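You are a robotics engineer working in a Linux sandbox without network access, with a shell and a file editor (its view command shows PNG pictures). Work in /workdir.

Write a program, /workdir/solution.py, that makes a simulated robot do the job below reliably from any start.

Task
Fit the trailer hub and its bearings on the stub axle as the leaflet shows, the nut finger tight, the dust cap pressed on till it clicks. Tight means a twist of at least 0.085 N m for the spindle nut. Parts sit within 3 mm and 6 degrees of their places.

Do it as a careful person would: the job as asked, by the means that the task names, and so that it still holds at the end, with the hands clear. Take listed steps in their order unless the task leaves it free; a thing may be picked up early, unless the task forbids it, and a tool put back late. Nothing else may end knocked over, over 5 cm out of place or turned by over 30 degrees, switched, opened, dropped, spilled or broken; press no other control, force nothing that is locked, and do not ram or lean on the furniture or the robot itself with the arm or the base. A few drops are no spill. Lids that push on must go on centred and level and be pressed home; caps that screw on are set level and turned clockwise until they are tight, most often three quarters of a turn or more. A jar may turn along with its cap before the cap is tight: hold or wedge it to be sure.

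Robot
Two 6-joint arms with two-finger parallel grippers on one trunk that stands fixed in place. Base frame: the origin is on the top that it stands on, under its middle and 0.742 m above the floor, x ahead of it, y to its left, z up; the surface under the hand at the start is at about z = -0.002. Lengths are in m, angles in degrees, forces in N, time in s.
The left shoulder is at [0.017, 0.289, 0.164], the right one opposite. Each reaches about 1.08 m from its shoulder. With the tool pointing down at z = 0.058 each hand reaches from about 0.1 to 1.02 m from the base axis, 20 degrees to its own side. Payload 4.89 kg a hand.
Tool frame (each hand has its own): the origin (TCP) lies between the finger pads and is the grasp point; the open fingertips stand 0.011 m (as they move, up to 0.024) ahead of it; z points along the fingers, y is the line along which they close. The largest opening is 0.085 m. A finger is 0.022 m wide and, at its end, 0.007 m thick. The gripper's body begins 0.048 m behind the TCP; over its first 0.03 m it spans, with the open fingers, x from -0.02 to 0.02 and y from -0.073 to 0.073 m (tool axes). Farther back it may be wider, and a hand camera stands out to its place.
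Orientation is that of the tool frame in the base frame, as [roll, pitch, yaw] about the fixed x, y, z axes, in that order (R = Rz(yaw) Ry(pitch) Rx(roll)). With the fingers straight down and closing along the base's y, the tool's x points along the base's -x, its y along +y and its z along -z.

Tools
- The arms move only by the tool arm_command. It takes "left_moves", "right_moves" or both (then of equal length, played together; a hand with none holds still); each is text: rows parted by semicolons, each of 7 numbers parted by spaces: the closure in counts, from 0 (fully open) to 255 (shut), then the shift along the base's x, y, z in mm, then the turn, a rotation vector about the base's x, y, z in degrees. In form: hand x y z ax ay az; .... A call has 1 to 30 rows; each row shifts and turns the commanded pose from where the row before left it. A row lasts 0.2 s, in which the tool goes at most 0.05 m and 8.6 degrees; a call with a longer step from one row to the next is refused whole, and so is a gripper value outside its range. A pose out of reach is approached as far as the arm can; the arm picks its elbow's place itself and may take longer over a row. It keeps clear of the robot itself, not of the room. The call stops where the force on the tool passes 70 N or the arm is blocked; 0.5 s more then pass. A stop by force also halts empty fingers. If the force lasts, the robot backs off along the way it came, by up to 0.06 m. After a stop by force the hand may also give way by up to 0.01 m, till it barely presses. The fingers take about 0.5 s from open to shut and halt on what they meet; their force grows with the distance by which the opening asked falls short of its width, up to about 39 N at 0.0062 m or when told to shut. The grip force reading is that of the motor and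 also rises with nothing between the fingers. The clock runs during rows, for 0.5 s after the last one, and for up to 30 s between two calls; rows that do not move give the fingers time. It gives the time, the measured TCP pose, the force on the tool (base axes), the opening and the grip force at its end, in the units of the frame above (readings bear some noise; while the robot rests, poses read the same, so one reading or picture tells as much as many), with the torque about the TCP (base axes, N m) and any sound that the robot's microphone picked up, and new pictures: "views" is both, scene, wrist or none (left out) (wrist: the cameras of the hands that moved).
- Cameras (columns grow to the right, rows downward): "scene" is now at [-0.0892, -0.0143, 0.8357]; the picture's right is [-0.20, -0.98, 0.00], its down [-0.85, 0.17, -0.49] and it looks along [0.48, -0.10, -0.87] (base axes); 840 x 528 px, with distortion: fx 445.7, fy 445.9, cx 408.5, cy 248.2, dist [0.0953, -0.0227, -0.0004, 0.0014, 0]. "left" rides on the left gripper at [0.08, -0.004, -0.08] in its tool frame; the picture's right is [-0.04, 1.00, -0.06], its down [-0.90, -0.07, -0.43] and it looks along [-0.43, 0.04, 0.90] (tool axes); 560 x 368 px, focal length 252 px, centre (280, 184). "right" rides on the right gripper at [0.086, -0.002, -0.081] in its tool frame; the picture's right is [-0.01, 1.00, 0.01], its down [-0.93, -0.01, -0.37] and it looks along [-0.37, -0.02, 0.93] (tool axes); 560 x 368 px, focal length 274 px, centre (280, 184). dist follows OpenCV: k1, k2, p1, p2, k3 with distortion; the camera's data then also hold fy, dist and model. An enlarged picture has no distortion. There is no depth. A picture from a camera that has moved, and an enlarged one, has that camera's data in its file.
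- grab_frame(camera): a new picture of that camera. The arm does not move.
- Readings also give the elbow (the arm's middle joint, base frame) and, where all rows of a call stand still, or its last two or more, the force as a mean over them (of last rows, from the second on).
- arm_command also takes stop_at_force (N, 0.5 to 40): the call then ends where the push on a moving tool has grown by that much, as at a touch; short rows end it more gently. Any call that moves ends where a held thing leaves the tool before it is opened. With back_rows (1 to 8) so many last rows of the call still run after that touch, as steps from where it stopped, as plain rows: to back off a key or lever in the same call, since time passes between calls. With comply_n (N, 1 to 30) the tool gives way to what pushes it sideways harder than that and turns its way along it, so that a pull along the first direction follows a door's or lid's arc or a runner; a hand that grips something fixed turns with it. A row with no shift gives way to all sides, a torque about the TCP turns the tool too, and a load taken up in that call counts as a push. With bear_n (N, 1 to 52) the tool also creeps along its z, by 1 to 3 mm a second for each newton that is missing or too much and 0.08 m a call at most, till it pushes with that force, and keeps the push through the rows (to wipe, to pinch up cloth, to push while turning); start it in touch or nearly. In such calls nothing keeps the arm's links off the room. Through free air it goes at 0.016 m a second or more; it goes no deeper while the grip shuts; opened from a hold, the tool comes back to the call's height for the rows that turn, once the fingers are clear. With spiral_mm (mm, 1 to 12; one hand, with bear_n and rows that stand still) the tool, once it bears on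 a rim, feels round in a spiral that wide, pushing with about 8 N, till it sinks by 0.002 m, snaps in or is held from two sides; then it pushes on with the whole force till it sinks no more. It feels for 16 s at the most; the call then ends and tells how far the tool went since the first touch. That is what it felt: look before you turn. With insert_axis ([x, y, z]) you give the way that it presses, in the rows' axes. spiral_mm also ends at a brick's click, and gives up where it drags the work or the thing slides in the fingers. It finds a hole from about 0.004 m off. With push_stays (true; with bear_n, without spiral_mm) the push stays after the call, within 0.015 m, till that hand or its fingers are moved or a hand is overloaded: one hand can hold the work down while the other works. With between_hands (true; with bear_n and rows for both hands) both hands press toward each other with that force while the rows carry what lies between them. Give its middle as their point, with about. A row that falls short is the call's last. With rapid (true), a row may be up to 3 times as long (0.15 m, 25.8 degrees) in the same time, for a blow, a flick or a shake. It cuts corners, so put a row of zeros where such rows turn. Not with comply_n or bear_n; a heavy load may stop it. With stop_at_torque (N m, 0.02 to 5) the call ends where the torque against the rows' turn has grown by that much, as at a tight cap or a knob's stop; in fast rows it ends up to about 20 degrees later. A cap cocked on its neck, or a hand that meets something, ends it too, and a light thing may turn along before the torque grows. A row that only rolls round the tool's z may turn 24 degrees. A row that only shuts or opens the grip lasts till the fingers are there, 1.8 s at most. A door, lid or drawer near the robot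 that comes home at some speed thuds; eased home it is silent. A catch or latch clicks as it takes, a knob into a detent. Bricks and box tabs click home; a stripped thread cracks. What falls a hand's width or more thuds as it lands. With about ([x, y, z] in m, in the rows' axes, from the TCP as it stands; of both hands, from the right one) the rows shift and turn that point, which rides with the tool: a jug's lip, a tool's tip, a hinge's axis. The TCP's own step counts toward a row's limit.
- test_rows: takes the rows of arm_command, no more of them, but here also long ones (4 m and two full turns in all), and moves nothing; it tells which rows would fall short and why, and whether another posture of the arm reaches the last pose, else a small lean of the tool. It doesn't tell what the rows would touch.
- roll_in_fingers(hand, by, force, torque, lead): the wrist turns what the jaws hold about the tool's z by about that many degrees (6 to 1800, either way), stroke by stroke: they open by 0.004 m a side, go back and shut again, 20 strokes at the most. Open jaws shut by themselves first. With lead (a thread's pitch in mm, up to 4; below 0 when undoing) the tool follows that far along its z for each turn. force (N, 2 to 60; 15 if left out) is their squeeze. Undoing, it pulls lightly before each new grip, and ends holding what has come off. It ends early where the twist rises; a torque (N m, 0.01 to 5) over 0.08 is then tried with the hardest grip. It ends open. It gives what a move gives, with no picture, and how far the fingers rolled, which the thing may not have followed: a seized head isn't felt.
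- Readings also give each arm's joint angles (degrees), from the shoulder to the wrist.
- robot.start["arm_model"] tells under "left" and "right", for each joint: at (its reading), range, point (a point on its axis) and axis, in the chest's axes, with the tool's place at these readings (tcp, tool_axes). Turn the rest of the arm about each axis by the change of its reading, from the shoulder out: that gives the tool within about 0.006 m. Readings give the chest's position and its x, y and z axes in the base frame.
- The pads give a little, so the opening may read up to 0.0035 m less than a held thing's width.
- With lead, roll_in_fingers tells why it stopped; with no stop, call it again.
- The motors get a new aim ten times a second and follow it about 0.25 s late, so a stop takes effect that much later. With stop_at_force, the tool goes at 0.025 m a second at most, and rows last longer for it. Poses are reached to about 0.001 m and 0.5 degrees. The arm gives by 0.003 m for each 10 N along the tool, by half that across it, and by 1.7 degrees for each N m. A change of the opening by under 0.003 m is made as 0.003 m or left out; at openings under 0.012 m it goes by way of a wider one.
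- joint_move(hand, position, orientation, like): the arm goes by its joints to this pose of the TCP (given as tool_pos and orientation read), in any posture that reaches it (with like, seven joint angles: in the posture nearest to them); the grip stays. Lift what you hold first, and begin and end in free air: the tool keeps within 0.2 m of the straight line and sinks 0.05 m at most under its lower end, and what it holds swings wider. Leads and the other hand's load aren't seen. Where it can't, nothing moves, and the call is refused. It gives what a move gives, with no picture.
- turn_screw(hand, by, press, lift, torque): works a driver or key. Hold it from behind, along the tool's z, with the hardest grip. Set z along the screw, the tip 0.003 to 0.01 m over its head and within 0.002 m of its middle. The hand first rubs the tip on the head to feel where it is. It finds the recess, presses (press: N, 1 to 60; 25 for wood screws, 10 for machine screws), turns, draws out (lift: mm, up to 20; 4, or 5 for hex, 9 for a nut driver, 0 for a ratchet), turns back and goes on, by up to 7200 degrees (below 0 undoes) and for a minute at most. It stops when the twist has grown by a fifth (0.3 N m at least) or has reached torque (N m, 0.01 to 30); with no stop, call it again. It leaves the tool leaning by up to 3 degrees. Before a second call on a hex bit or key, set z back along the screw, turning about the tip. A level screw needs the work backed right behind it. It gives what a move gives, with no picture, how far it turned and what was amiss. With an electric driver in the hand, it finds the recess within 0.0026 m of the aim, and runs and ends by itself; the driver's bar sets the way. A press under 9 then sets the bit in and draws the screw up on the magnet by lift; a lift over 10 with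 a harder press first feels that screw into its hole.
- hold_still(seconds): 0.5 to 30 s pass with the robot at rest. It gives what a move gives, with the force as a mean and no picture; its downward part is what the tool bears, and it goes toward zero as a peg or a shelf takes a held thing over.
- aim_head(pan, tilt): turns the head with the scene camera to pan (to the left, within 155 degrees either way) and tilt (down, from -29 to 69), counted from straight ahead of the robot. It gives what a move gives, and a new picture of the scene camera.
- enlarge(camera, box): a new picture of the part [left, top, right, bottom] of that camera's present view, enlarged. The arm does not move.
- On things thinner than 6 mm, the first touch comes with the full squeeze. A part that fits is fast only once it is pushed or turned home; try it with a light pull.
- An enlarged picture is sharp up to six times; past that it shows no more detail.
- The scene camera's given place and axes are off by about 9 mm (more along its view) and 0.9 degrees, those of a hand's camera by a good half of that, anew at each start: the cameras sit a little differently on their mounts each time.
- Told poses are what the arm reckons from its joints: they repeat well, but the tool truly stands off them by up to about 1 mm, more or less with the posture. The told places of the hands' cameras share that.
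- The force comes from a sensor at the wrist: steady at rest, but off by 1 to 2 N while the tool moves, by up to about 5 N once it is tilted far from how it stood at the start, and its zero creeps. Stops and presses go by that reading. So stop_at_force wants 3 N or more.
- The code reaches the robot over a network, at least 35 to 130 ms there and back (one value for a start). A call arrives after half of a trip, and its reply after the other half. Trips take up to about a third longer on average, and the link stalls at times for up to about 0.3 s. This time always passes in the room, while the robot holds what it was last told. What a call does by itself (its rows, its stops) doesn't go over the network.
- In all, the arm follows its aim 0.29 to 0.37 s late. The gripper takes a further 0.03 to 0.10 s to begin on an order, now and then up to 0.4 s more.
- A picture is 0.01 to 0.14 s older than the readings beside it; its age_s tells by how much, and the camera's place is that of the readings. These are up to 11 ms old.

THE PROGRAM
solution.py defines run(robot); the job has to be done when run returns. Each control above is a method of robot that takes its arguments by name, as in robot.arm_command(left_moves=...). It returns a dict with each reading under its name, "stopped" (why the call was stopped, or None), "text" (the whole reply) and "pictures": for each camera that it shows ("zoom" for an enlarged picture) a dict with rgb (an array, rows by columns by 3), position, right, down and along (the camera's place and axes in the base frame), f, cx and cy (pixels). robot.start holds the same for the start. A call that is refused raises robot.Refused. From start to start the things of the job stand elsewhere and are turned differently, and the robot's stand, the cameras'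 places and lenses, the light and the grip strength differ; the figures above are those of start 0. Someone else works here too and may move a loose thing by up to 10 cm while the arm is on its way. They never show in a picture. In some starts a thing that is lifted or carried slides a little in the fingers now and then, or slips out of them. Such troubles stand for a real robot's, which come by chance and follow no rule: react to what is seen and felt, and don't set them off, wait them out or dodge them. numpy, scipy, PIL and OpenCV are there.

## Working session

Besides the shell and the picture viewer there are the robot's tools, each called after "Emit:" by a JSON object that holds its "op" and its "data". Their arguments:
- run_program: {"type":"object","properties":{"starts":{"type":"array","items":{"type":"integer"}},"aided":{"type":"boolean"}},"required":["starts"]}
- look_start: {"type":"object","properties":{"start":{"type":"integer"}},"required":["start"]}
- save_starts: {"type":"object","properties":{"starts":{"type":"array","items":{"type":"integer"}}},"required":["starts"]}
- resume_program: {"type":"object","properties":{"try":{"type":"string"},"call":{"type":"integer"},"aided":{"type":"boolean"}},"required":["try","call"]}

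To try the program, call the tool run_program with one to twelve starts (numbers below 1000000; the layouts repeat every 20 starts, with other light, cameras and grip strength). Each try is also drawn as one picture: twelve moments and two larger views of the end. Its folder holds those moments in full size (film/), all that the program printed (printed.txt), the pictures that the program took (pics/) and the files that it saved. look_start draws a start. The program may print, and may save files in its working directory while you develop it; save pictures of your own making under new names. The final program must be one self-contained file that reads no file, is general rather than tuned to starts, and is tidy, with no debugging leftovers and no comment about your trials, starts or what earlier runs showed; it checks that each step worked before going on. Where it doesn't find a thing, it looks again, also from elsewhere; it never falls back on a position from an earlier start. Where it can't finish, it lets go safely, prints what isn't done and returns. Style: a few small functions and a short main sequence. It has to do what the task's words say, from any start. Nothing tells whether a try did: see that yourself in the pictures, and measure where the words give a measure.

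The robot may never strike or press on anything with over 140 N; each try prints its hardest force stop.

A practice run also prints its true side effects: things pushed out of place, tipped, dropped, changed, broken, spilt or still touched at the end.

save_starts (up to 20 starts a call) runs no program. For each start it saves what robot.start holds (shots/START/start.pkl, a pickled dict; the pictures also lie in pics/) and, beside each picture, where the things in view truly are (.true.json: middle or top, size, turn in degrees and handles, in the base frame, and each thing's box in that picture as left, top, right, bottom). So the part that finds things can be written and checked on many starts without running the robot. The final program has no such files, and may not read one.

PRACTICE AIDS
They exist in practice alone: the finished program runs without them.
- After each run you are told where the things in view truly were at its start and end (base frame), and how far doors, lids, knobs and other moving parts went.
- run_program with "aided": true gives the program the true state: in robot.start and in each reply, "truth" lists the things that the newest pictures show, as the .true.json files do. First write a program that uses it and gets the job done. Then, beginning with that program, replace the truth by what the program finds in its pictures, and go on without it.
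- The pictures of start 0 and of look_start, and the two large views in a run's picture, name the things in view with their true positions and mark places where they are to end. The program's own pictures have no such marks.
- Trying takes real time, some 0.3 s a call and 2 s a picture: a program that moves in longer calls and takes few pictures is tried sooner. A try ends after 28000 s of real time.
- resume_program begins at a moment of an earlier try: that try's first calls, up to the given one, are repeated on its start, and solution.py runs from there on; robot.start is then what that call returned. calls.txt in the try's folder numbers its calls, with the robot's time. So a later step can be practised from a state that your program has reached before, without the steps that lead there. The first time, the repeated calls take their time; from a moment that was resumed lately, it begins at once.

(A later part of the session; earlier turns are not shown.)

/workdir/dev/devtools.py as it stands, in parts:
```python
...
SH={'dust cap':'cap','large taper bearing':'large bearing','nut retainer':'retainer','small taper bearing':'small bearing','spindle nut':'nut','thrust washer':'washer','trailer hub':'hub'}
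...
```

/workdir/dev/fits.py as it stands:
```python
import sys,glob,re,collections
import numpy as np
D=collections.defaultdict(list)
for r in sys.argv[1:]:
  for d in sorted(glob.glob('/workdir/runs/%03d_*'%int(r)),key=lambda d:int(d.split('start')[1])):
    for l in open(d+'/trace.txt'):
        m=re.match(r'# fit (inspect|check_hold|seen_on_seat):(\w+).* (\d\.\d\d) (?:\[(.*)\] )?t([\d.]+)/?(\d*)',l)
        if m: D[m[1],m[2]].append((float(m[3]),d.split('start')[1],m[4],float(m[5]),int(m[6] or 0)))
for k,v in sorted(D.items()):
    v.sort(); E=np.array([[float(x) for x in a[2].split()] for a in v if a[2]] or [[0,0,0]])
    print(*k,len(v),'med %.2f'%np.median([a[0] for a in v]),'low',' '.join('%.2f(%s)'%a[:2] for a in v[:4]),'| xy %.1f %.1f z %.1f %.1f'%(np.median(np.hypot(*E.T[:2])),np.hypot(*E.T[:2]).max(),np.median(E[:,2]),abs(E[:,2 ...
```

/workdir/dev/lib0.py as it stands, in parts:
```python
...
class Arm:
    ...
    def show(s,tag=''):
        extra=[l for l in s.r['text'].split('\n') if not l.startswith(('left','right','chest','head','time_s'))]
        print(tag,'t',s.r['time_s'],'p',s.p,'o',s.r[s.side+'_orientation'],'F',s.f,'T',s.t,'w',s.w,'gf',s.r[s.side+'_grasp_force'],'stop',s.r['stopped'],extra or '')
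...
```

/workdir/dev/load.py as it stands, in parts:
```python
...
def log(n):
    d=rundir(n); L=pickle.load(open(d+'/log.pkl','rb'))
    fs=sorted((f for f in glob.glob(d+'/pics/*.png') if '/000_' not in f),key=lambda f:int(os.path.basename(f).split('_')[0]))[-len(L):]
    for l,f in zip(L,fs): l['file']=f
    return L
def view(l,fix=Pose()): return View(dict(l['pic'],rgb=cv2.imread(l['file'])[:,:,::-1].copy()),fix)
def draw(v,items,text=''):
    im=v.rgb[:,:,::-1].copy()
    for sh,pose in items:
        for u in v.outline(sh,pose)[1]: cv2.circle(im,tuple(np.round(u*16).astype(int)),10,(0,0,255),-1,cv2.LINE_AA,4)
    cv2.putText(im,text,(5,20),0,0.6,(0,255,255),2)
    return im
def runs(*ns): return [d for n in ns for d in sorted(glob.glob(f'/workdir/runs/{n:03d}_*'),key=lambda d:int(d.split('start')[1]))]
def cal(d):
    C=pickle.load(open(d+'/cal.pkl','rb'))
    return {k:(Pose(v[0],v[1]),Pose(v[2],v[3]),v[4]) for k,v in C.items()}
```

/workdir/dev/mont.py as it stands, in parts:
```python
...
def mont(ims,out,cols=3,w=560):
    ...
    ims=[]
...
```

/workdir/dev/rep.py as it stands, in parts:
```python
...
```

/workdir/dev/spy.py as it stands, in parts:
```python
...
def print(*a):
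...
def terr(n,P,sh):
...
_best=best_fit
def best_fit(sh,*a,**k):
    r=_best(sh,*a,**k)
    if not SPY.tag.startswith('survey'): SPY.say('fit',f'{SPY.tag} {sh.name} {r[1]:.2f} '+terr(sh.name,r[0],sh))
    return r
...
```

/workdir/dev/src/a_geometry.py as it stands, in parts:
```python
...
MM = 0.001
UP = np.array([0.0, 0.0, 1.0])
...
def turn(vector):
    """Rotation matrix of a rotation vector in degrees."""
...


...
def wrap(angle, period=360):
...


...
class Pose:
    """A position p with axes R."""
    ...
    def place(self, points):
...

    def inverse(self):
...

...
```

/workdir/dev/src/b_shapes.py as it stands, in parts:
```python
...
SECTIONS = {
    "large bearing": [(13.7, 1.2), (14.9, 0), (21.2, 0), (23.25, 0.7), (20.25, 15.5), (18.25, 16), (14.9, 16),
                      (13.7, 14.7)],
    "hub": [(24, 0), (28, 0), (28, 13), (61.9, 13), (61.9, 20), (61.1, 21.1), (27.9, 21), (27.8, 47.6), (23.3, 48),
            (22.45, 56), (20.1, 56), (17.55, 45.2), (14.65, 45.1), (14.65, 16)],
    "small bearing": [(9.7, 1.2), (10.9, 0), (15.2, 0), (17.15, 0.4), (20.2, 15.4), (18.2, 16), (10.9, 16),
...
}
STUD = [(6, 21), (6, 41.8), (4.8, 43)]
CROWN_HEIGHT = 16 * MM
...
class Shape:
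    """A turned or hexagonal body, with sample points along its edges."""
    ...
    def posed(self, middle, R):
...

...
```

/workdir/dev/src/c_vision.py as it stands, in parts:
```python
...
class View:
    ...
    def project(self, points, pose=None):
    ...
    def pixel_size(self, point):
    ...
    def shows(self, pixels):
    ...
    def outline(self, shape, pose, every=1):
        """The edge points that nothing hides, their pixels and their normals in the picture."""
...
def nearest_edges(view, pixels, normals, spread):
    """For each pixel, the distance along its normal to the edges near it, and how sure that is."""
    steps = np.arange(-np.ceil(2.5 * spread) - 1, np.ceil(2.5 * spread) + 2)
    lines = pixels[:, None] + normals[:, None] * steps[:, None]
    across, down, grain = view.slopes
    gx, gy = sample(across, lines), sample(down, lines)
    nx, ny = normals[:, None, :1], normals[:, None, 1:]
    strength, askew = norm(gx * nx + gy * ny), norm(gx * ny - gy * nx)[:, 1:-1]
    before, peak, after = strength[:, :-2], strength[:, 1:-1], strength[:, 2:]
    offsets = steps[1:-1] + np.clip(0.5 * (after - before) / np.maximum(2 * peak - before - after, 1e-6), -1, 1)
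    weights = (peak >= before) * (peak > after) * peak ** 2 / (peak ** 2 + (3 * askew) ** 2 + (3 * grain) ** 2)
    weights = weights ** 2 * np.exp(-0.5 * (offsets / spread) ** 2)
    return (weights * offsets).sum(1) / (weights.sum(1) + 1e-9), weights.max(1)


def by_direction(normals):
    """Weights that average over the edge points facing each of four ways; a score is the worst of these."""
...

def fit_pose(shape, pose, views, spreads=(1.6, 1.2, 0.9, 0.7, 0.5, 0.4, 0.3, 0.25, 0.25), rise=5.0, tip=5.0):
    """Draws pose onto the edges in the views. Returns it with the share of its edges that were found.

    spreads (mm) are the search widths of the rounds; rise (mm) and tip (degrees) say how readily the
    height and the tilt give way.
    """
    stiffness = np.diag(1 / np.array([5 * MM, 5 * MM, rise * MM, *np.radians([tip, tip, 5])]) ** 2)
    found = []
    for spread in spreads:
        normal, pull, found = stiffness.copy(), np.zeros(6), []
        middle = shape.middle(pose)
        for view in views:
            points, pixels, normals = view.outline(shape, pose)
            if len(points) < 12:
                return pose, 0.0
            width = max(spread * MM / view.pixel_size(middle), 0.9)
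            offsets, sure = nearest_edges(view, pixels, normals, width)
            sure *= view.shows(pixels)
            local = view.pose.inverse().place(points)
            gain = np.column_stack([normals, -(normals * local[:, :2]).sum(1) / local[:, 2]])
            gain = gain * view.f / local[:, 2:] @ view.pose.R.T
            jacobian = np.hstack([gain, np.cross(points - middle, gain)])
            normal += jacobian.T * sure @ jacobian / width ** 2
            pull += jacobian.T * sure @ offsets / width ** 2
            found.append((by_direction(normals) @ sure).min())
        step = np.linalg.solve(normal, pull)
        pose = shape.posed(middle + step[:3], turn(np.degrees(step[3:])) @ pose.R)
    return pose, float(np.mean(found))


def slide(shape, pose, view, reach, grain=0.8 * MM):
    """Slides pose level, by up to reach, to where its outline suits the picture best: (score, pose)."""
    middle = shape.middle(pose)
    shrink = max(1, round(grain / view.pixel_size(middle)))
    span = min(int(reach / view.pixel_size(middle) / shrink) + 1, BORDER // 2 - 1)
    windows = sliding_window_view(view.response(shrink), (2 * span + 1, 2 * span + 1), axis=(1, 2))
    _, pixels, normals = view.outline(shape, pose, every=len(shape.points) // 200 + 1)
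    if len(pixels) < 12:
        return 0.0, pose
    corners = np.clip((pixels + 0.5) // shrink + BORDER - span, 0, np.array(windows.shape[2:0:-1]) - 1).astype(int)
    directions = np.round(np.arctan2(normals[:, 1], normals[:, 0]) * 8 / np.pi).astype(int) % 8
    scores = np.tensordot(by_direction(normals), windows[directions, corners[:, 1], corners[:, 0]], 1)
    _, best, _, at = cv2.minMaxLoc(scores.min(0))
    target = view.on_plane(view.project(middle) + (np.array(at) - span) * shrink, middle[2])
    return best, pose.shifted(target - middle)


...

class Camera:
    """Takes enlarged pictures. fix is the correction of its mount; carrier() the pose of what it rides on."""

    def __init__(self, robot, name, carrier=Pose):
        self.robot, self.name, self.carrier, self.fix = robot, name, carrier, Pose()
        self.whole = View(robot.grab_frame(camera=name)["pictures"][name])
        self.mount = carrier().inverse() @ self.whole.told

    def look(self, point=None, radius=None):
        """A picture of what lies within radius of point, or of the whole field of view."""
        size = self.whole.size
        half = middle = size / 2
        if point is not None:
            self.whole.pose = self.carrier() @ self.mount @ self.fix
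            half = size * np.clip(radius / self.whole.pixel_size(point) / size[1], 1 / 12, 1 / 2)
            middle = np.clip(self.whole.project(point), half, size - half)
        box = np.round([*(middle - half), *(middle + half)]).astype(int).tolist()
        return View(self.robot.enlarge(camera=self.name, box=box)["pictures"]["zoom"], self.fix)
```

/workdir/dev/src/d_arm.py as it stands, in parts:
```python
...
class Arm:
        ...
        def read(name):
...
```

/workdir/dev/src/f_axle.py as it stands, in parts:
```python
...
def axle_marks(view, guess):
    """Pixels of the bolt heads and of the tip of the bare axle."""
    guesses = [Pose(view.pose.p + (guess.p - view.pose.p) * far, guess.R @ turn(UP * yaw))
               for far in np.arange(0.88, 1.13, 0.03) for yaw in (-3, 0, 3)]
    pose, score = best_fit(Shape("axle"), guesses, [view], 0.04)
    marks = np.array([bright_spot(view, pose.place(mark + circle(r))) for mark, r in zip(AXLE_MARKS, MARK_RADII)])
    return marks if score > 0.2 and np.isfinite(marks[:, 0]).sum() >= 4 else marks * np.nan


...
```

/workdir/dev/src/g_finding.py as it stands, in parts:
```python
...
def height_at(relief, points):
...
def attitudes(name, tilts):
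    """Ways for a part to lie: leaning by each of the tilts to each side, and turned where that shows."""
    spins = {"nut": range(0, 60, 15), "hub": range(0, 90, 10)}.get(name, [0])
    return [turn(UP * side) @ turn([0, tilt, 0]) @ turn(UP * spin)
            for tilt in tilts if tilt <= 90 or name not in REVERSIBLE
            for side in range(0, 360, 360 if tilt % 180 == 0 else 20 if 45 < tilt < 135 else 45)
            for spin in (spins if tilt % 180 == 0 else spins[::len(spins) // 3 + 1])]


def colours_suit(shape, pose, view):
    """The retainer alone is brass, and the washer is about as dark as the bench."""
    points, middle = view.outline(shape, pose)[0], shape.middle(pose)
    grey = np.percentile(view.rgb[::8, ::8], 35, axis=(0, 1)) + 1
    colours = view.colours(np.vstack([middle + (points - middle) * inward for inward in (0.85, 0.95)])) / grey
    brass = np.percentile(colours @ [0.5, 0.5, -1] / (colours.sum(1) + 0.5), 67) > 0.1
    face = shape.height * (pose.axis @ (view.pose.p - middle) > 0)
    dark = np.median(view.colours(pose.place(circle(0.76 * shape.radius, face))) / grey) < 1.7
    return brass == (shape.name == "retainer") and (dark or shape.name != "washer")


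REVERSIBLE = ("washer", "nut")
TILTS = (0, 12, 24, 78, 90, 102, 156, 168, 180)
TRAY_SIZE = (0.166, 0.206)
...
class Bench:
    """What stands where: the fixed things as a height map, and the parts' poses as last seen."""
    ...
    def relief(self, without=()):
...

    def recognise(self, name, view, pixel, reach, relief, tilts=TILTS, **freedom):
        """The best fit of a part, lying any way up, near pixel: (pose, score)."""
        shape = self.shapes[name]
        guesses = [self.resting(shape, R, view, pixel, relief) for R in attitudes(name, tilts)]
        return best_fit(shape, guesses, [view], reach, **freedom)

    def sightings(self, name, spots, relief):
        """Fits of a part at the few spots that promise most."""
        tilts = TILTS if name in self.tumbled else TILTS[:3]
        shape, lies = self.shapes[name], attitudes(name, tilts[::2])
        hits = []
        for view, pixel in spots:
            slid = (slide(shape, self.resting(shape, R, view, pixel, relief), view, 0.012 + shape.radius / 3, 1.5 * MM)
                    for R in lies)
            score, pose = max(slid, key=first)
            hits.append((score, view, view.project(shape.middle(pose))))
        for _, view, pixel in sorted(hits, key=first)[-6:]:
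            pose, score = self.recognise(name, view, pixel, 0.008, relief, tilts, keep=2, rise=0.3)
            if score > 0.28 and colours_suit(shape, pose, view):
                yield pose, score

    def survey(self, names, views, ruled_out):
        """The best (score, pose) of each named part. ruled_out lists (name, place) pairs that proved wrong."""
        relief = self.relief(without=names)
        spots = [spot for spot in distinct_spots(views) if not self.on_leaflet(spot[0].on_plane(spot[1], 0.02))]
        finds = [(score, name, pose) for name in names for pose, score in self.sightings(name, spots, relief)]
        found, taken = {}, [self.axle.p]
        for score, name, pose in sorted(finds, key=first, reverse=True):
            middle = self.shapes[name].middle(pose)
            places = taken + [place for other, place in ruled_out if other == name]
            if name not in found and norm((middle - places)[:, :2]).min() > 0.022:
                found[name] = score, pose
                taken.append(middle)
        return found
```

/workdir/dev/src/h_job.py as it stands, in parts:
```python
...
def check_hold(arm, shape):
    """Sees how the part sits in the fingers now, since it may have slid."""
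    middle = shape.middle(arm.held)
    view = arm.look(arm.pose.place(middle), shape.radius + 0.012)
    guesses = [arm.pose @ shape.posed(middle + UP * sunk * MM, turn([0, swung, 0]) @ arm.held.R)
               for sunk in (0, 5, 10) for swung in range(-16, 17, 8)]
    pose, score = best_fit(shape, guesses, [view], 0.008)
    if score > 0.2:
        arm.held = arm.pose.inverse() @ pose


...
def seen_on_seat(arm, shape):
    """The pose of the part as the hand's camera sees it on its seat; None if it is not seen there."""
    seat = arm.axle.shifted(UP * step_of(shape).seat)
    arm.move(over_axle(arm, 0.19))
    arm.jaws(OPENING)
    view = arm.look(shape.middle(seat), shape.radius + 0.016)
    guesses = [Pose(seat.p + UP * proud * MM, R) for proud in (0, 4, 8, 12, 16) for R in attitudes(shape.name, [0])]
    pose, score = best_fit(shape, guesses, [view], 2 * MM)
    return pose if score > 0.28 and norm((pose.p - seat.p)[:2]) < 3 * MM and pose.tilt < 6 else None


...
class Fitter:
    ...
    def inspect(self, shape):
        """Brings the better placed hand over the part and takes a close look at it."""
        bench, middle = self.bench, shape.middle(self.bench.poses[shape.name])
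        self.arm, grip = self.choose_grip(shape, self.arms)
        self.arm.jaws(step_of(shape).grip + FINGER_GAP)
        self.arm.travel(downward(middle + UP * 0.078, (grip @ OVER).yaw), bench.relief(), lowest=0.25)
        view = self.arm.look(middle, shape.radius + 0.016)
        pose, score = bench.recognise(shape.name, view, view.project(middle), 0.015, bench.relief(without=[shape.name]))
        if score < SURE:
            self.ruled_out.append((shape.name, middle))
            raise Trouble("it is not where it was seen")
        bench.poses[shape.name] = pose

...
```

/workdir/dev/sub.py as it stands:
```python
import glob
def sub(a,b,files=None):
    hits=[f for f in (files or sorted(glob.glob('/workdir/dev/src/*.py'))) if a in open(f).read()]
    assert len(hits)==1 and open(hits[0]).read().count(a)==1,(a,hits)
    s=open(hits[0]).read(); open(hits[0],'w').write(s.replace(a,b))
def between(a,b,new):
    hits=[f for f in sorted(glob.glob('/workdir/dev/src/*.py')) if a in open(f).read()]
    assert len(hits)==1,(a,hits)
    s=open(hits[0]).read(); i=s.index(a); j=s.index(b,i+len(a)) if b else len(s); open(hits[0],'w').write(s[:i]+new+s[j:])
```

```bash
cd /workdir/dev; python3 rep.py 27 'END' 1 | cut -c1-220; python3 fits.py 27; python3 rep.py 27 'fit (inspect|seen_on_seat):hub' 1 | sed 's/fit inspect:hub hub/I/g; s/fit seen_on_seat:hub hub/S/g' | grep -E '^(2|8|12|13|29):' | cut -c1-420; grep -B1 TROUBLE ../runs/027_start8/trace.txt | cut -c1-200
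```

```text
2: @376 END lar 1/1/0 hub 2/0/0 sma 1/0/0 was 1/0/0 nut 1/1/0 ret 1/1/0 cap 2/1/0 yaw 1.7
8: @352 END lar 0/-0/0 hub 0/0/0 sma 0/0/0 was 0/1/0 nut 0/0/0 ret 0/0/0 cap 0/0/0 yaw 0.2
10: @325 END lar 2/1/0 hub 2/2/0 sma 2/2/0 was 1/1/0 nut 1/2/0 ret 1/1/0 cap 2/1/0 yaw -0.1
12: @322 END lar 1/1/0 hub 1/1/0 sma 1/1/0 was 2/1/0 nut 2/0/0 ret 1/1/0 cap 1/1/0 yaw 0.0
13: @355 END lar 0/0/0 hub 0/1/0 sma 0/0/0 was 1/0/0 nut 0/0/0 ret 0/0/0 cap 0/0/0 yaw -0.5
14: @310 END lar 1/1/0 hub 1/1/0 sma 1/1/0 was 1/0/0 nut 1/0/0 ret 1/1/0 cap 1/0/0 yaw 1.0
15: @292 END lar 1/0/0 hub 1/-1/0 sma 1/1/0 was 1/0/0 nut 1/-0/0 ret 1/1/0 cap 1/1/0 yaw 0.0
16: @333 END lar 1/0/0 hub 1/1/0 sma 1/1/0 was 1/-0/0 nut 1/1/0 ret 2/1/0 cap 1/1/0 yaw -0.4
17: @302 END lar 1/0/0 hub 1/0/0 sma 1/0/0 was 0/-0/0 nut 0/0/0 ret 1/1/0 cap 1/0/0 yaw -0.1
18: @299 END lar 1/0/0 hub 1/0/0 sma 0/0/0 was 1/-0/0 nut 0/-0/0 ret 0/-0/0 cap 1/-0/0 yaw -0.6
19: @298 END lar 1/1/0 hub 1/1/0 sma 1/1/0 was 1/-0/0 nut 1/0/0 ret 0/0/0 cap 1/0/0 yaw 0.0
29: @429 END lar 1/1/0 hub 275/-50/0 sma 182/-99/0 was 184/-99/0 nut 244/-114/0 ret 139/-120/17 cap 185/-103/0 yaw 40.4
check_hold cap 11 med 0.39 low 0.32(14) 0.34(18) 0.36(19) 0.37(8) | xy 1.4 2.8 z 0.1 1.5 tilt 6/0(14) 5/0(19) 5/0(8) 6/0(10)
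check_hold hub 11 med 0.41 low 0.20(17) 0.36(12) 0.38(16) 0.38(18) | xy 0.8 1.2 z -0.2 1.1 tilt 
check_hold large 12 med 0.76 low 0.65(29) 0.69(18) 0.72(12) 0.72(19) | xy 0.5 1.6 z -0.3 1.3 tilt 
check_hold nut 11 med 0.64 low 0.62(14) 0.62(16) 0.62(17) 0.62(19) | xy 1.0 1.7 z 0.0 1.0 tilt 
check_hold retainer 11 med 0.47 low 0.35(14) 0.38(17) 0.42(18) 0.45(12) | xy 1.0 1.2 z -0.6 2.3 tilt 
check_hold small 11 med 0.73 low 0.58(17) 0.70(15) 0.70(18) 0.71(13) | xy 0.9 1.6 z -0.4 1.4 tilt 
check_hold washer 11 med 0.61 low 0.51(17) 0.53(18) 0.56(8) 0.58(19) | xy 0.8 1.2 z -0.1 1.3 tilt 
inspect cap 11 med 0.53 low 0.42(14) 0.51(12) 0.51(15) 0.51(17) | xy 1.0 1.9 z -0.3 2.1 tilt 6/0(15) 5/0(16) 5/0(13)
inspect hub 20 med 0.43 low 0.05(13) 0.06(12) 0.33(29) 0.33(29) | xy 0.7 75.3 z -0.4 37.6 tilt 103/0(13) 78/0(12)
inspect large 14 med 0.71 low 0.04(2) 0.66(18) 0.66(29) 0.68(16) | xy 0.8 52.4 z -0.5 16.3 tilt 78/0(2)
inspect nut 11 med 0.54 low 0.45(17) 0.48(14) 0.49(19) 0.54(12) | xy 1.0 1.4 z 0.0 1.4 tilt 
inspect retainer 11 med 0.56 low 0.42(15) 0.48(17) 0.54(18) 0.55(14) | xy 1.4 1.7 z -1.2 2.1 tilt 
inspect small 12 med 0.76 low 0.71(17) 0.73(15) 0.74(10) 0.74(18) | xy 0.8 1.1 z -0.2 1.3 tilt 
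inspect washer 11 med 0.70 low 0.54(17) 0.61(18) 0.62(8) 0.63(12) | xy 0.6 1.2 z -0.3 2.2 tilt 
seen_on_seat hub 19 med 0.44 low 0.40(2) 0.41(17) 0.41(18) 0.41(2) | xy 0.9 1.9 z -0.7 2.2 tilt 
seen_on_seat large 12 med 0.45 low 0.40(19) 0.41(18) 0.41(29) 0.43(14) | xy 0.8 1.7 z -0.6 1.5 tilt 
2: @139 I 0.53 [1.1 -0.7 -0.4] t0.1/0 y-0.1 @165 S 0.41 [0.8 -0.6 -0.6] t0.0/0 y-3.3 @175 S 0.48 [0.8 -0.4 -0.2] t0.1/0 y-0.4 @185 S 0.40 [0.7 -0.4 -0.5] t0.0/0 y-2.8 @212 S 0.47 [0.8 -0.2 -0.2] t0.0/0 y-0.4 @222 S 0.45 [0.5 -0.7 -0.3] t0.0/0 y1.0
8: @122 I 0.43 [-0.1 0.1 0.2] t0.3/0 y33.9 @145 I 0.44 [-0.5 -0.4 0.1] t0.3/0 y34.8 @169 I 0.49 [-0.1 0.0 0.0] t0.3/0 y-0.4 @194 S 0.44 [-0.5 0.2 0.5] t0.3/0 y-0.3
12: @117 I 0.06 [38.6 -26.1 37.6] t77.5/0 y-11.5 @139 I 0.42 [1.2 -0.7 -1.0] t0.1/0 y13.7 @163 S 0.44 [1.5 -0.8 -0.9] t0.1/0 y-0.0 @173 S 0.44 [1.5 -1.2 -0.8] t0.1/0 y-0.1
13: @119 I 0.05 [-73.1 -18.0 28.9] t102.9/0 y-19.8 @143 I 0.48 [0.8 -0.5 -0.2] t0.1/0 y11.8 @168 S 0.44 [0.4 -0.2 -0.7] t0.2/0 y1.0 @178 S 0.43 [0.5 -0.3 -0.8] t0.3/0 y-1.3
29: @117 I 0.33 [0.5 0.1 -1.6] t0.4/0 y-44.5 @183 I 0.38 [0.4 -0.0 -1.4] t0.3/0 y1.5 @248 I 0.38 [-0.0 0.1 -1.2] t0.3/0 y1.0 @313 I 0.34 [-0.0 0.1 -1.3] t0.3/0 y-44.4 @378 I 0.33 [0.5 0.3 -1.7] t0.4/0 y-44.0
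125 271.7 (4.1) arm_command l n29 g64 [0.3, 0.0, -60.0, 0.0, 0.0, 0.0] {'stop_at_force': 4} -> [0.4629, 0.3522, 0.0471] [-179.9, 0.4, 180.0] [0.5, 0.7, 1.1] [-0.1, 0.12, 0.02] 0.064 stopped in row 26 
# TROUBLE pick:hub the fingers met something beside it ([0.463, 0.352, 0.019], 0)
--
148 330.4 (4.0) arm_command l n29 g64 [0.2, 0.2, -60.0, 0.0, 0.0, 0.0] {'stop_at_force': 4} -> [0.4625, 0.3523, 0.0475] [-179.6, 0.2, -90.0] [1.2, 0.2, 1.9] [-0.01, 0.16, -0.01] 0.064 stopped in row 2
# TROUBLE pick:hub the fingers met something beside it ([0.463, 0.353, 0.019], 0)
```

```bash
cd /workdir/dev; cat > show.py <<'E'
# show.py RUN start:call,call start:call  -> overlays the best fit near the truth
from load import *
ims=[]
for a in sys.argv[2:]:
    s,cs=a.split(':'); d=glob.glob('/workdir/runs/%03d_start%s'%(int(sys.argv[1]),s))[0]; L=log(d); C=cal(d)
    for l in L:
        if str(l['n']) in cs.split(',') or l['tag'].replace(':','-') in cs.split(','):
            n=l['tag'].split(':')[1]; fix,ax,sc=C[l['camera']]; v=view(l,fix); t=l['truth'].get(n); items=[]; score=0
            if t:
                sh=Shape(n,sc); P,score=best_fit(sh,[sh.posed(np.array(t['centre']),A) for A in attitudes(n,TILTS)],[v],0.004); items=[(sh,P)]
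            ims.append(draw(v,items,f'{s} @{l["n"]} {l["tag"]} {score:.2f}'))
mont(ims[:9],'a.png',3,480)
E
python3 show.py 27 12:inspect-hub 8:inspect-hub 29:inspect-hub; python3 -c "
import cv2; i=cv2.imread('a.png'); cv2.imwrite('a.png',i[:630])"
```

```text
(no output)
```

View /workdir/dev/a.png

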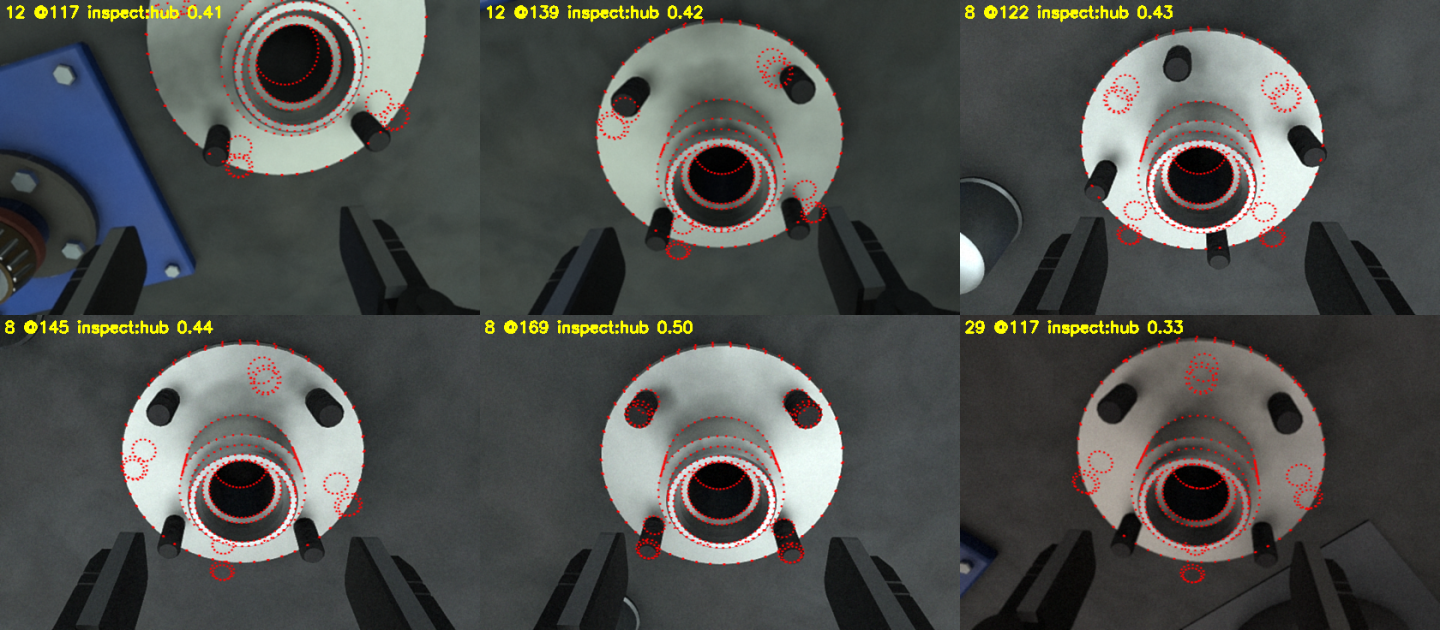

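```bash
cd /workdir/dev; python3 - <<'E'
from sub import *
between('def fit_pose(','def slide(','''def fit_pose(shape, pose, view, rise=5.0, tip=5.0):
    """Draws pose onto the edges in the view. Returns the share of its edges that were found, and the pose.

    rise (mm) and tip (degrees) say how readily the height and the tilt give way.
    """
    stiffness = np.diag(1 / np.array([5 * MM, 5 * MM, rise * MM, *np.radians([tip, tip, 5])]) ** 2)
    score = 0.0
    for spread in np.multiply([1.6, 1.2, 0.9, 0.7, 0.5, 0.4, 0.3, 0.25, 0.25], MM):
        middle = shape.middle(pose)
        points, pixels, normals = view.outline(shape, pose)
        if len(points) < 12:
            return 0.0, pose
        width = max(spread / view.pixel_size(middle), 0.9)
        offsets, sure = nearest_edges(view, pixels, normals, width)
        local = view.pose.inverse().place(points)
        gain = np.column_stack([normals, -(normals * local[:, :2]).sum(1) / local[:, 2]])
        gain = gain * view.f / local[:, 2:] @ view.pose.R.T
        jacobian = np.hstack([gain, np.cross(points - middle, gain)])
        weighted = jacobian.T * sure / width ** 2
        step = np.linalg.solve(stiffness + weighted @ jacobian, weighted @ offsets)
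        pose = shape.posed(middle + step[:3], turn(np.degrees(step[3:])) @ pose.R)
        score = float((by_direction(normals) @ sure).min())
    return score, pose


def best_spin(shape, pose, view):
    """Turns the nut or the hub about its axis to where its corners or studs suit the picture best."""

    def edges_found(spun):
        return nearest_edges(view, *view.outline(shape, spun)[1:], 1.5)[1].mean()

    half = SYMMETRY[shape.name] / 2
    return max((pose @ Pose(R=turn(UP * spin)) for spin in np.arange(-half, half, 1.5)), key=edges_found)


''')
sub("(weights.sum(1) + 1e-9), weights.max(1)","(weights.sum(1) + 1e-9), weights.max(1) * view.shows(pixels)")
between('def best_fit(','class Camera','''def best_fit(shape, guesses, view, reach, keep=4, rise=5.0):
    """Slides every guess over the view and fits the most promising ones: (score, pose).

    The first guess has the expected tilt; another tilt has to fit clearly better to be believed.
    """
    slid = [slide(shape, guess, view, reach) for guess in guesses]
    expected = fit_pose(shape, slid[0][1], view, rise, tip=0.001)
    best = max((fit_pose(shape, pose, view, rise) for _, pose in sorted(slid, key=first)[-keep:]), key=first)
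    if shape.name in SYMMETRY and best[0] > 0.15:
        expected = fit_pose(shape, best_spin(shape, expected[1], view), view, rise, tip=0.001)
        best = fit_pose(shape, best_spin(shape, best[1], view), view, rise)
    return best if best[0] > 1.1 * expected[0] else expected


''')
sub('STUD = [','SYMMETRY = {"nut": 60, "hub": 90}\nREVERSIBLE = ("washer", "nut")\nSTUD = [')
sub('REVERSIBLE = ("washer", "nut")\nTILTS','TILTS')
sub('pose, score = best_fit(Shape("axle"), guesses, [view], 0.04)','score, pose = best_fit(Shape("axle"), guesses, view, 0.04)')
sub('tilts=TILTS, **freedom):','tilts=TILTS, **options):'); sub('near pixel: (pose, score)','near pixel: (score, pose)')
sub('best_fit(shape, guesses, [view], reach, **freedom)','best_fit(shape, guesses, view, reach, **options)')
sub('pose, score = self.recognise','score, pose = self.recognise'); sub('yield pose, score','yield score, name, pose')
sub('finds = [(score, name, pose) for name in names for pose, score in self.sightings(name, spots, relief)]','finds = [find for name in names for find in self.sightings(name, spots, relief)]')
sub('''range(-16, 17, 8)]
    pose, score = best_fit(shape, guesses, [view], 0.008)''','''(0, -8, 8, -16, 16)]
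    score, pose = best_fit(shape, guesses, view, 0.008)''')
sub('pose, score = best_fit(shape, guesses, [view], 2 * MM)','score, pose = best_fit(shape, guesses, view, 2 * MM)')
sub('pose, score = bench.recognise','score, pose = bench.recognise')
between('    spins = {"nut"','def colours_suit','''    return [turn(UP * side) @ turn([0, tilt, 0]) @ turn(UP * spin)
            for tilt in tilts if tilt <= 90 or name not in REVERSIBLE
            for side in range(0, 360, 360 if tilt % 180 == 0 else 20 if 45 < tilt < 135 else 45)
            for spin in ((0, 20, 40) if name == "nut" else [0])]


''')
sub("{r[1]:.2f} '+terr(sh.name,r[0],sh)","{r[0]:.2f} '+terr(sh.name,r[1],sh)",['spy.py'])
sub('P,score=best_fit','score,P=best_fit',['show.py']); sub('[v],0.004','v,0.004',['show.py'])
E
cat > t_conf.py <<'E'
from load import *
import collections
R=collections.defaultdict(list)
for d in runs(*map(int,sys.argv[2:])):
    L=log(d); C=cal(d); fix,ax,s=C['scene']; st=d.split('start')[1]
    B=Bench(view([l for l in L if l['tag']=='calibrate:'][-1],fix),ax,s); rel=B.relief()
    for l in L:
        if not l['tag'].startswith('inspect'): continue
        n=l['tag'][8:]; v=view(l,C[l['camera']][0]); t=l['truth'].get(n)
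        if not t or abs(v.project(np.array(t['centre']))/v.size-.5).max()>.2 or t['centre'][2]>0.05: continue
        for m in (SH.values() if sys.argv[1]=='all' else [n]):
            sc,P=B.recognise(m,v,v.project(np.array(t['centre']))+5,0.015,rel); sh=B.shapes[m]
            pts=P.place(sh.points); gap=(pts[:,2]-height_at(rel,pts)).min()/MM
            if m==n and (abs(P.tilt-t['tilt'])>2.5 or n in SYMMETRY and abs(wrap(P.yaw-t['yaw']-30*(n=='nut'),SYMMETRY[n]))>2.5): print(st,l['n'],n,'%.2f'%sc,terr(n,P,sh))
            R[n,m].append(sc)
for n in SH.values(): print(n[:5].ljust(6),'min %.2f med %.2f'%(min(R[n,n]),np.median(R[n,n])),'| this model on others: ',' '.join('%s %.2f'%(m[:3],max(R[m,n])) for m in SH.values() if m!=n and R[m,n]))
E
time python3 t_conf.py all 27
```

```text
Traceback (most recent call last):
  File "/workdir/dev/t_conf.py", line 14, in <module>
    if m==n and (abs(P.tilt-t['tilt'])>2.5 or n in SYMMETRY and abs(wrap(P.yaw-t['yaw']-30*(n=='nut'),SYMMETRY[n]))>2.5): print(st,l['n'],n,'%.2f'%sc,terr(n,P,sh))
                                                                                                                                                      ^^^^
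NameError: name 'terr' is not defined

real	0m4.773s
user	0m5.888s
sys	0m0.080s
```

```bash
cd /workdir/dev; sed -i "s/terr(n,P,sh))/'t%.1f\/%d'%(P.tilt,t['tilt']),'y%.0f'%wrap(P.yaw-t['yaw']-30*(n=='nut'),SYMMETRY.get(n,1)))/" t_conf.py; export OPENBLAS_NUM_THREADS=1; time python3 t_conf.py all 27
```

```text
2 350 cap 0.60 t4.6/0 y0
13 331 cap 0.61 t5.0/0 y-0
15 269 cap 0.51 t5.5/0 y0
16 308 cap 0.60 t4.9/0 y0
17 275 cap 0.56 t4.8/0 y0
19 275 cap 0.63 t3.6/0 y-0
cap    min 0.42 med 0.56 | this model on others:  lar 0.12 ret 0.11 sma 0.19 nut 0.10 was 0.11 hub 0.40
large  min 0.66 med 0.72 | this model on others:  cap 0.11 ret 0.16 sma 0.34 nut 0.10 was 0.13 hub 0.24
retai  min 0.42 med 0.55 | this model on others:  cap 0.12 lar 0.27 sma 0.41 nut 0.27 was 0.55 hub 0.37
small  min 0.71 med 0.76 | this model on others:  cap 0.12 lar 0.39 ret 0.27 nut 0.25 was 0.37 hub 0.21
nut    min 0.45 med 0.55 | this model on others:  cap 0.12 lar 0.22 ret 0.24 sma 0.33 was 0.33 hub 0.21
washe  min 0.54 med 0.70 | this model on others:  cap 0.14 lar 0.28 ret 0.45 sma 0.50 nut 0.28 hub 0.28
hub    min 0.37 med 0.48 | this model on others:  cap 0.08 lar 0.20 ret 0.19 sma 0.14 nut 0.08 was 0.17
real	0m57.847s
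user	0m57.707s
sys	0m0.124s
```

```bash
cd /workdir/dev; cat > t_cap2.py <<'E'
from load import *
# radial edge profiles of the cap at its true pose, for different heights
D=[]
for d in runs(24,27):
    L=log(d); C=cal(d)
    for l in L:
        if l['tag'] in('inspect:cap',) or l['tag']=='check_hold:cap' and l['truth']['cap']['tilt']==0:
            fix,ax,s=C[l['camera']]; v=view(l,fix); t=l['truth']['cap']; c=np.array(t['centre'])
            if l['tag'][0]=='i': c[2]=ax.p[2]+0.023*s
            D.append((v,s,c,l['tag']))
def ev(sec,show=False):
    SECTIONS['cap']=sec; out=[]
    for v,s,c,tag in D:
        sh=Shape('cap',s); P=slide(sh,sh.posed(c,np.eye(3)),v,0.004)[1]; a,P=fit_pose(sh,P,v,5,0.001); b,Q=fit_pose(sh,P,v)
        out.append((a,b,Q.tilt,(sh.middle(P)[2]-c[2])/MM))
    return np.array(out)
print(ev(SECTIONS['cap']).round(2).T)
v,s,c,_=D[7]; sh=Shape('cap',s); P=fit_pose(sh,slide(sh,sh.posed(c,np.eye(3)),v,0.004)[1],v,5,0.001)[1]
im=draw(v,[(sh,P)]); raw=v.rgb[:,:,::-1]
g=lambda i:np.uint8(255*(cv2.resize(i[20:200,130:430],None,fx=2.4,fy=2.4,interpolation=cv2.INTER_CUBIC)/255.)**0.6)
cv2.imwrite('a.png',np.hstack([g(raw),g(im)]))
E
python3 t_cap2.py
```

```text
[[ 0.59  0.37  0.53  0.39  0.56  0.49  0.6   0.56  0.38  0.53  0.56  0.52  0.36  0.51  0.5   0.31  0.61  0.38  0.5   0.38  0.53  0.38  0.29  0.45  0.54  0.51  0.4
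   0.53  0.33  0.53  0.35]
 [ 0.6   0.38  0.53  0.39  0.56  0.5   0.62  0.57  0.39  0.53  0.57  0.54  0.38  0.53  0.5   0.32  0.61  0.4   0.51  0.39  0.52  0.39  0.31  0.45  0.53  0.51  0.4
   0.53  0.34  0.53  0.34]
 [ 0.18  0.2   0.25  0.34  0.19  0.35  0.34  0.23  0.24  0.07  0.21  0.27  0.34  0.29  0.03  0.16  0.17  0.22  0.19  0.32  0.09  0.13  0.36  0.3   0.05  0.1   0.
   0.01  0.21  0.03  0.11]
 [ 0.66  0.93  0.09 -0.88  0.72  0.5   0.06  0.39  0.21  0.29  0.2   0.14  0.24  0.36  0.24  0.18  0.22 -1.51  0.21 -1.07  0.66  0.02 -0.22 -0.23 -0.51  0.44 -0.61
   0.16  0.3   0.32 -0.  ]]
```

View /workdir/dev/a.png

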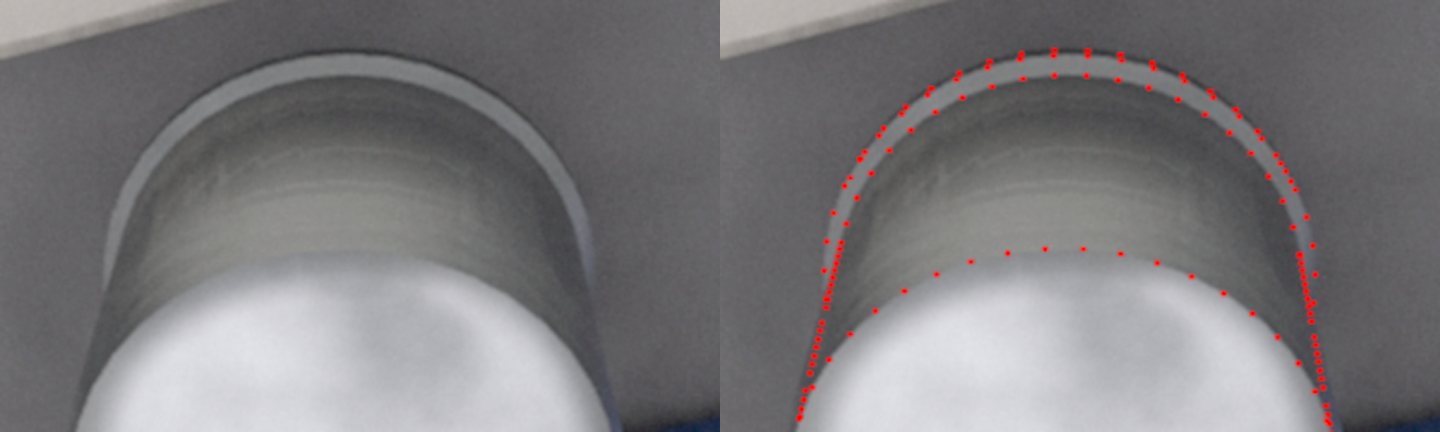

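```bash
cd /workdir/dev; export OPENBLAS_NUM_THREADS=1; python3 - <<'E'
src=open('t_cap2.py').read().split('print(ev')[0]; exec(src)
D=D[::2]
def mk(p): return [(0,2),(23.4,0),(p[0],p[1]),(p[2],p[3]),(p[4],p[5]),(0,46)]
def f(p):
    o=ev(mk(p)); return o[:,0].mean()-0.02*abs(np.median(o[:,3])+0.3)
p=np.array([27.1,2.5,25.3,3.5,24.5,43.5]); b=f(p)
for st in(0.4,0.2,0.1):
    for it in range(2):
        for i in range(6):
            for sg in(1,-1):
                q=p.copy(); q[i]+=sg*st*(1 if i%2==0 else 2); c=f(q)
                if c>b: p,b=q,c
print(p,b,ev(mk(p)).round(2).T)
E
```

```text
[27.   1.9 25.8  5.7 24.6 43.5] 0.4974204962693397 [[ 0.65  0.6   0.61  0.59  0.38  0.65  0.39  0.53  0.6   0.5   0.54  0.32  0.55  0.39  0.32  0.36]
 [ 0.65  0.6   0.59  0.59  0.4   0.65  0.4   0.53  0.61  0.5   0.5   0.35  0.53  0.4   0.32  0.37]
 [ 0.08  0.19  0.2   0.3   0.47  0.16  0.59  0.04  0.15  0.08  0.27  0.41  0.07  0.42  0.41  0.18]
 [-0.08 -0.66 -0.04 -0.66  0.28 -0.45  0.03 -0.39 -0.5  -0.32 -0.64 -0.31 -1.11 -0.58  0.44 -0.08]]
```

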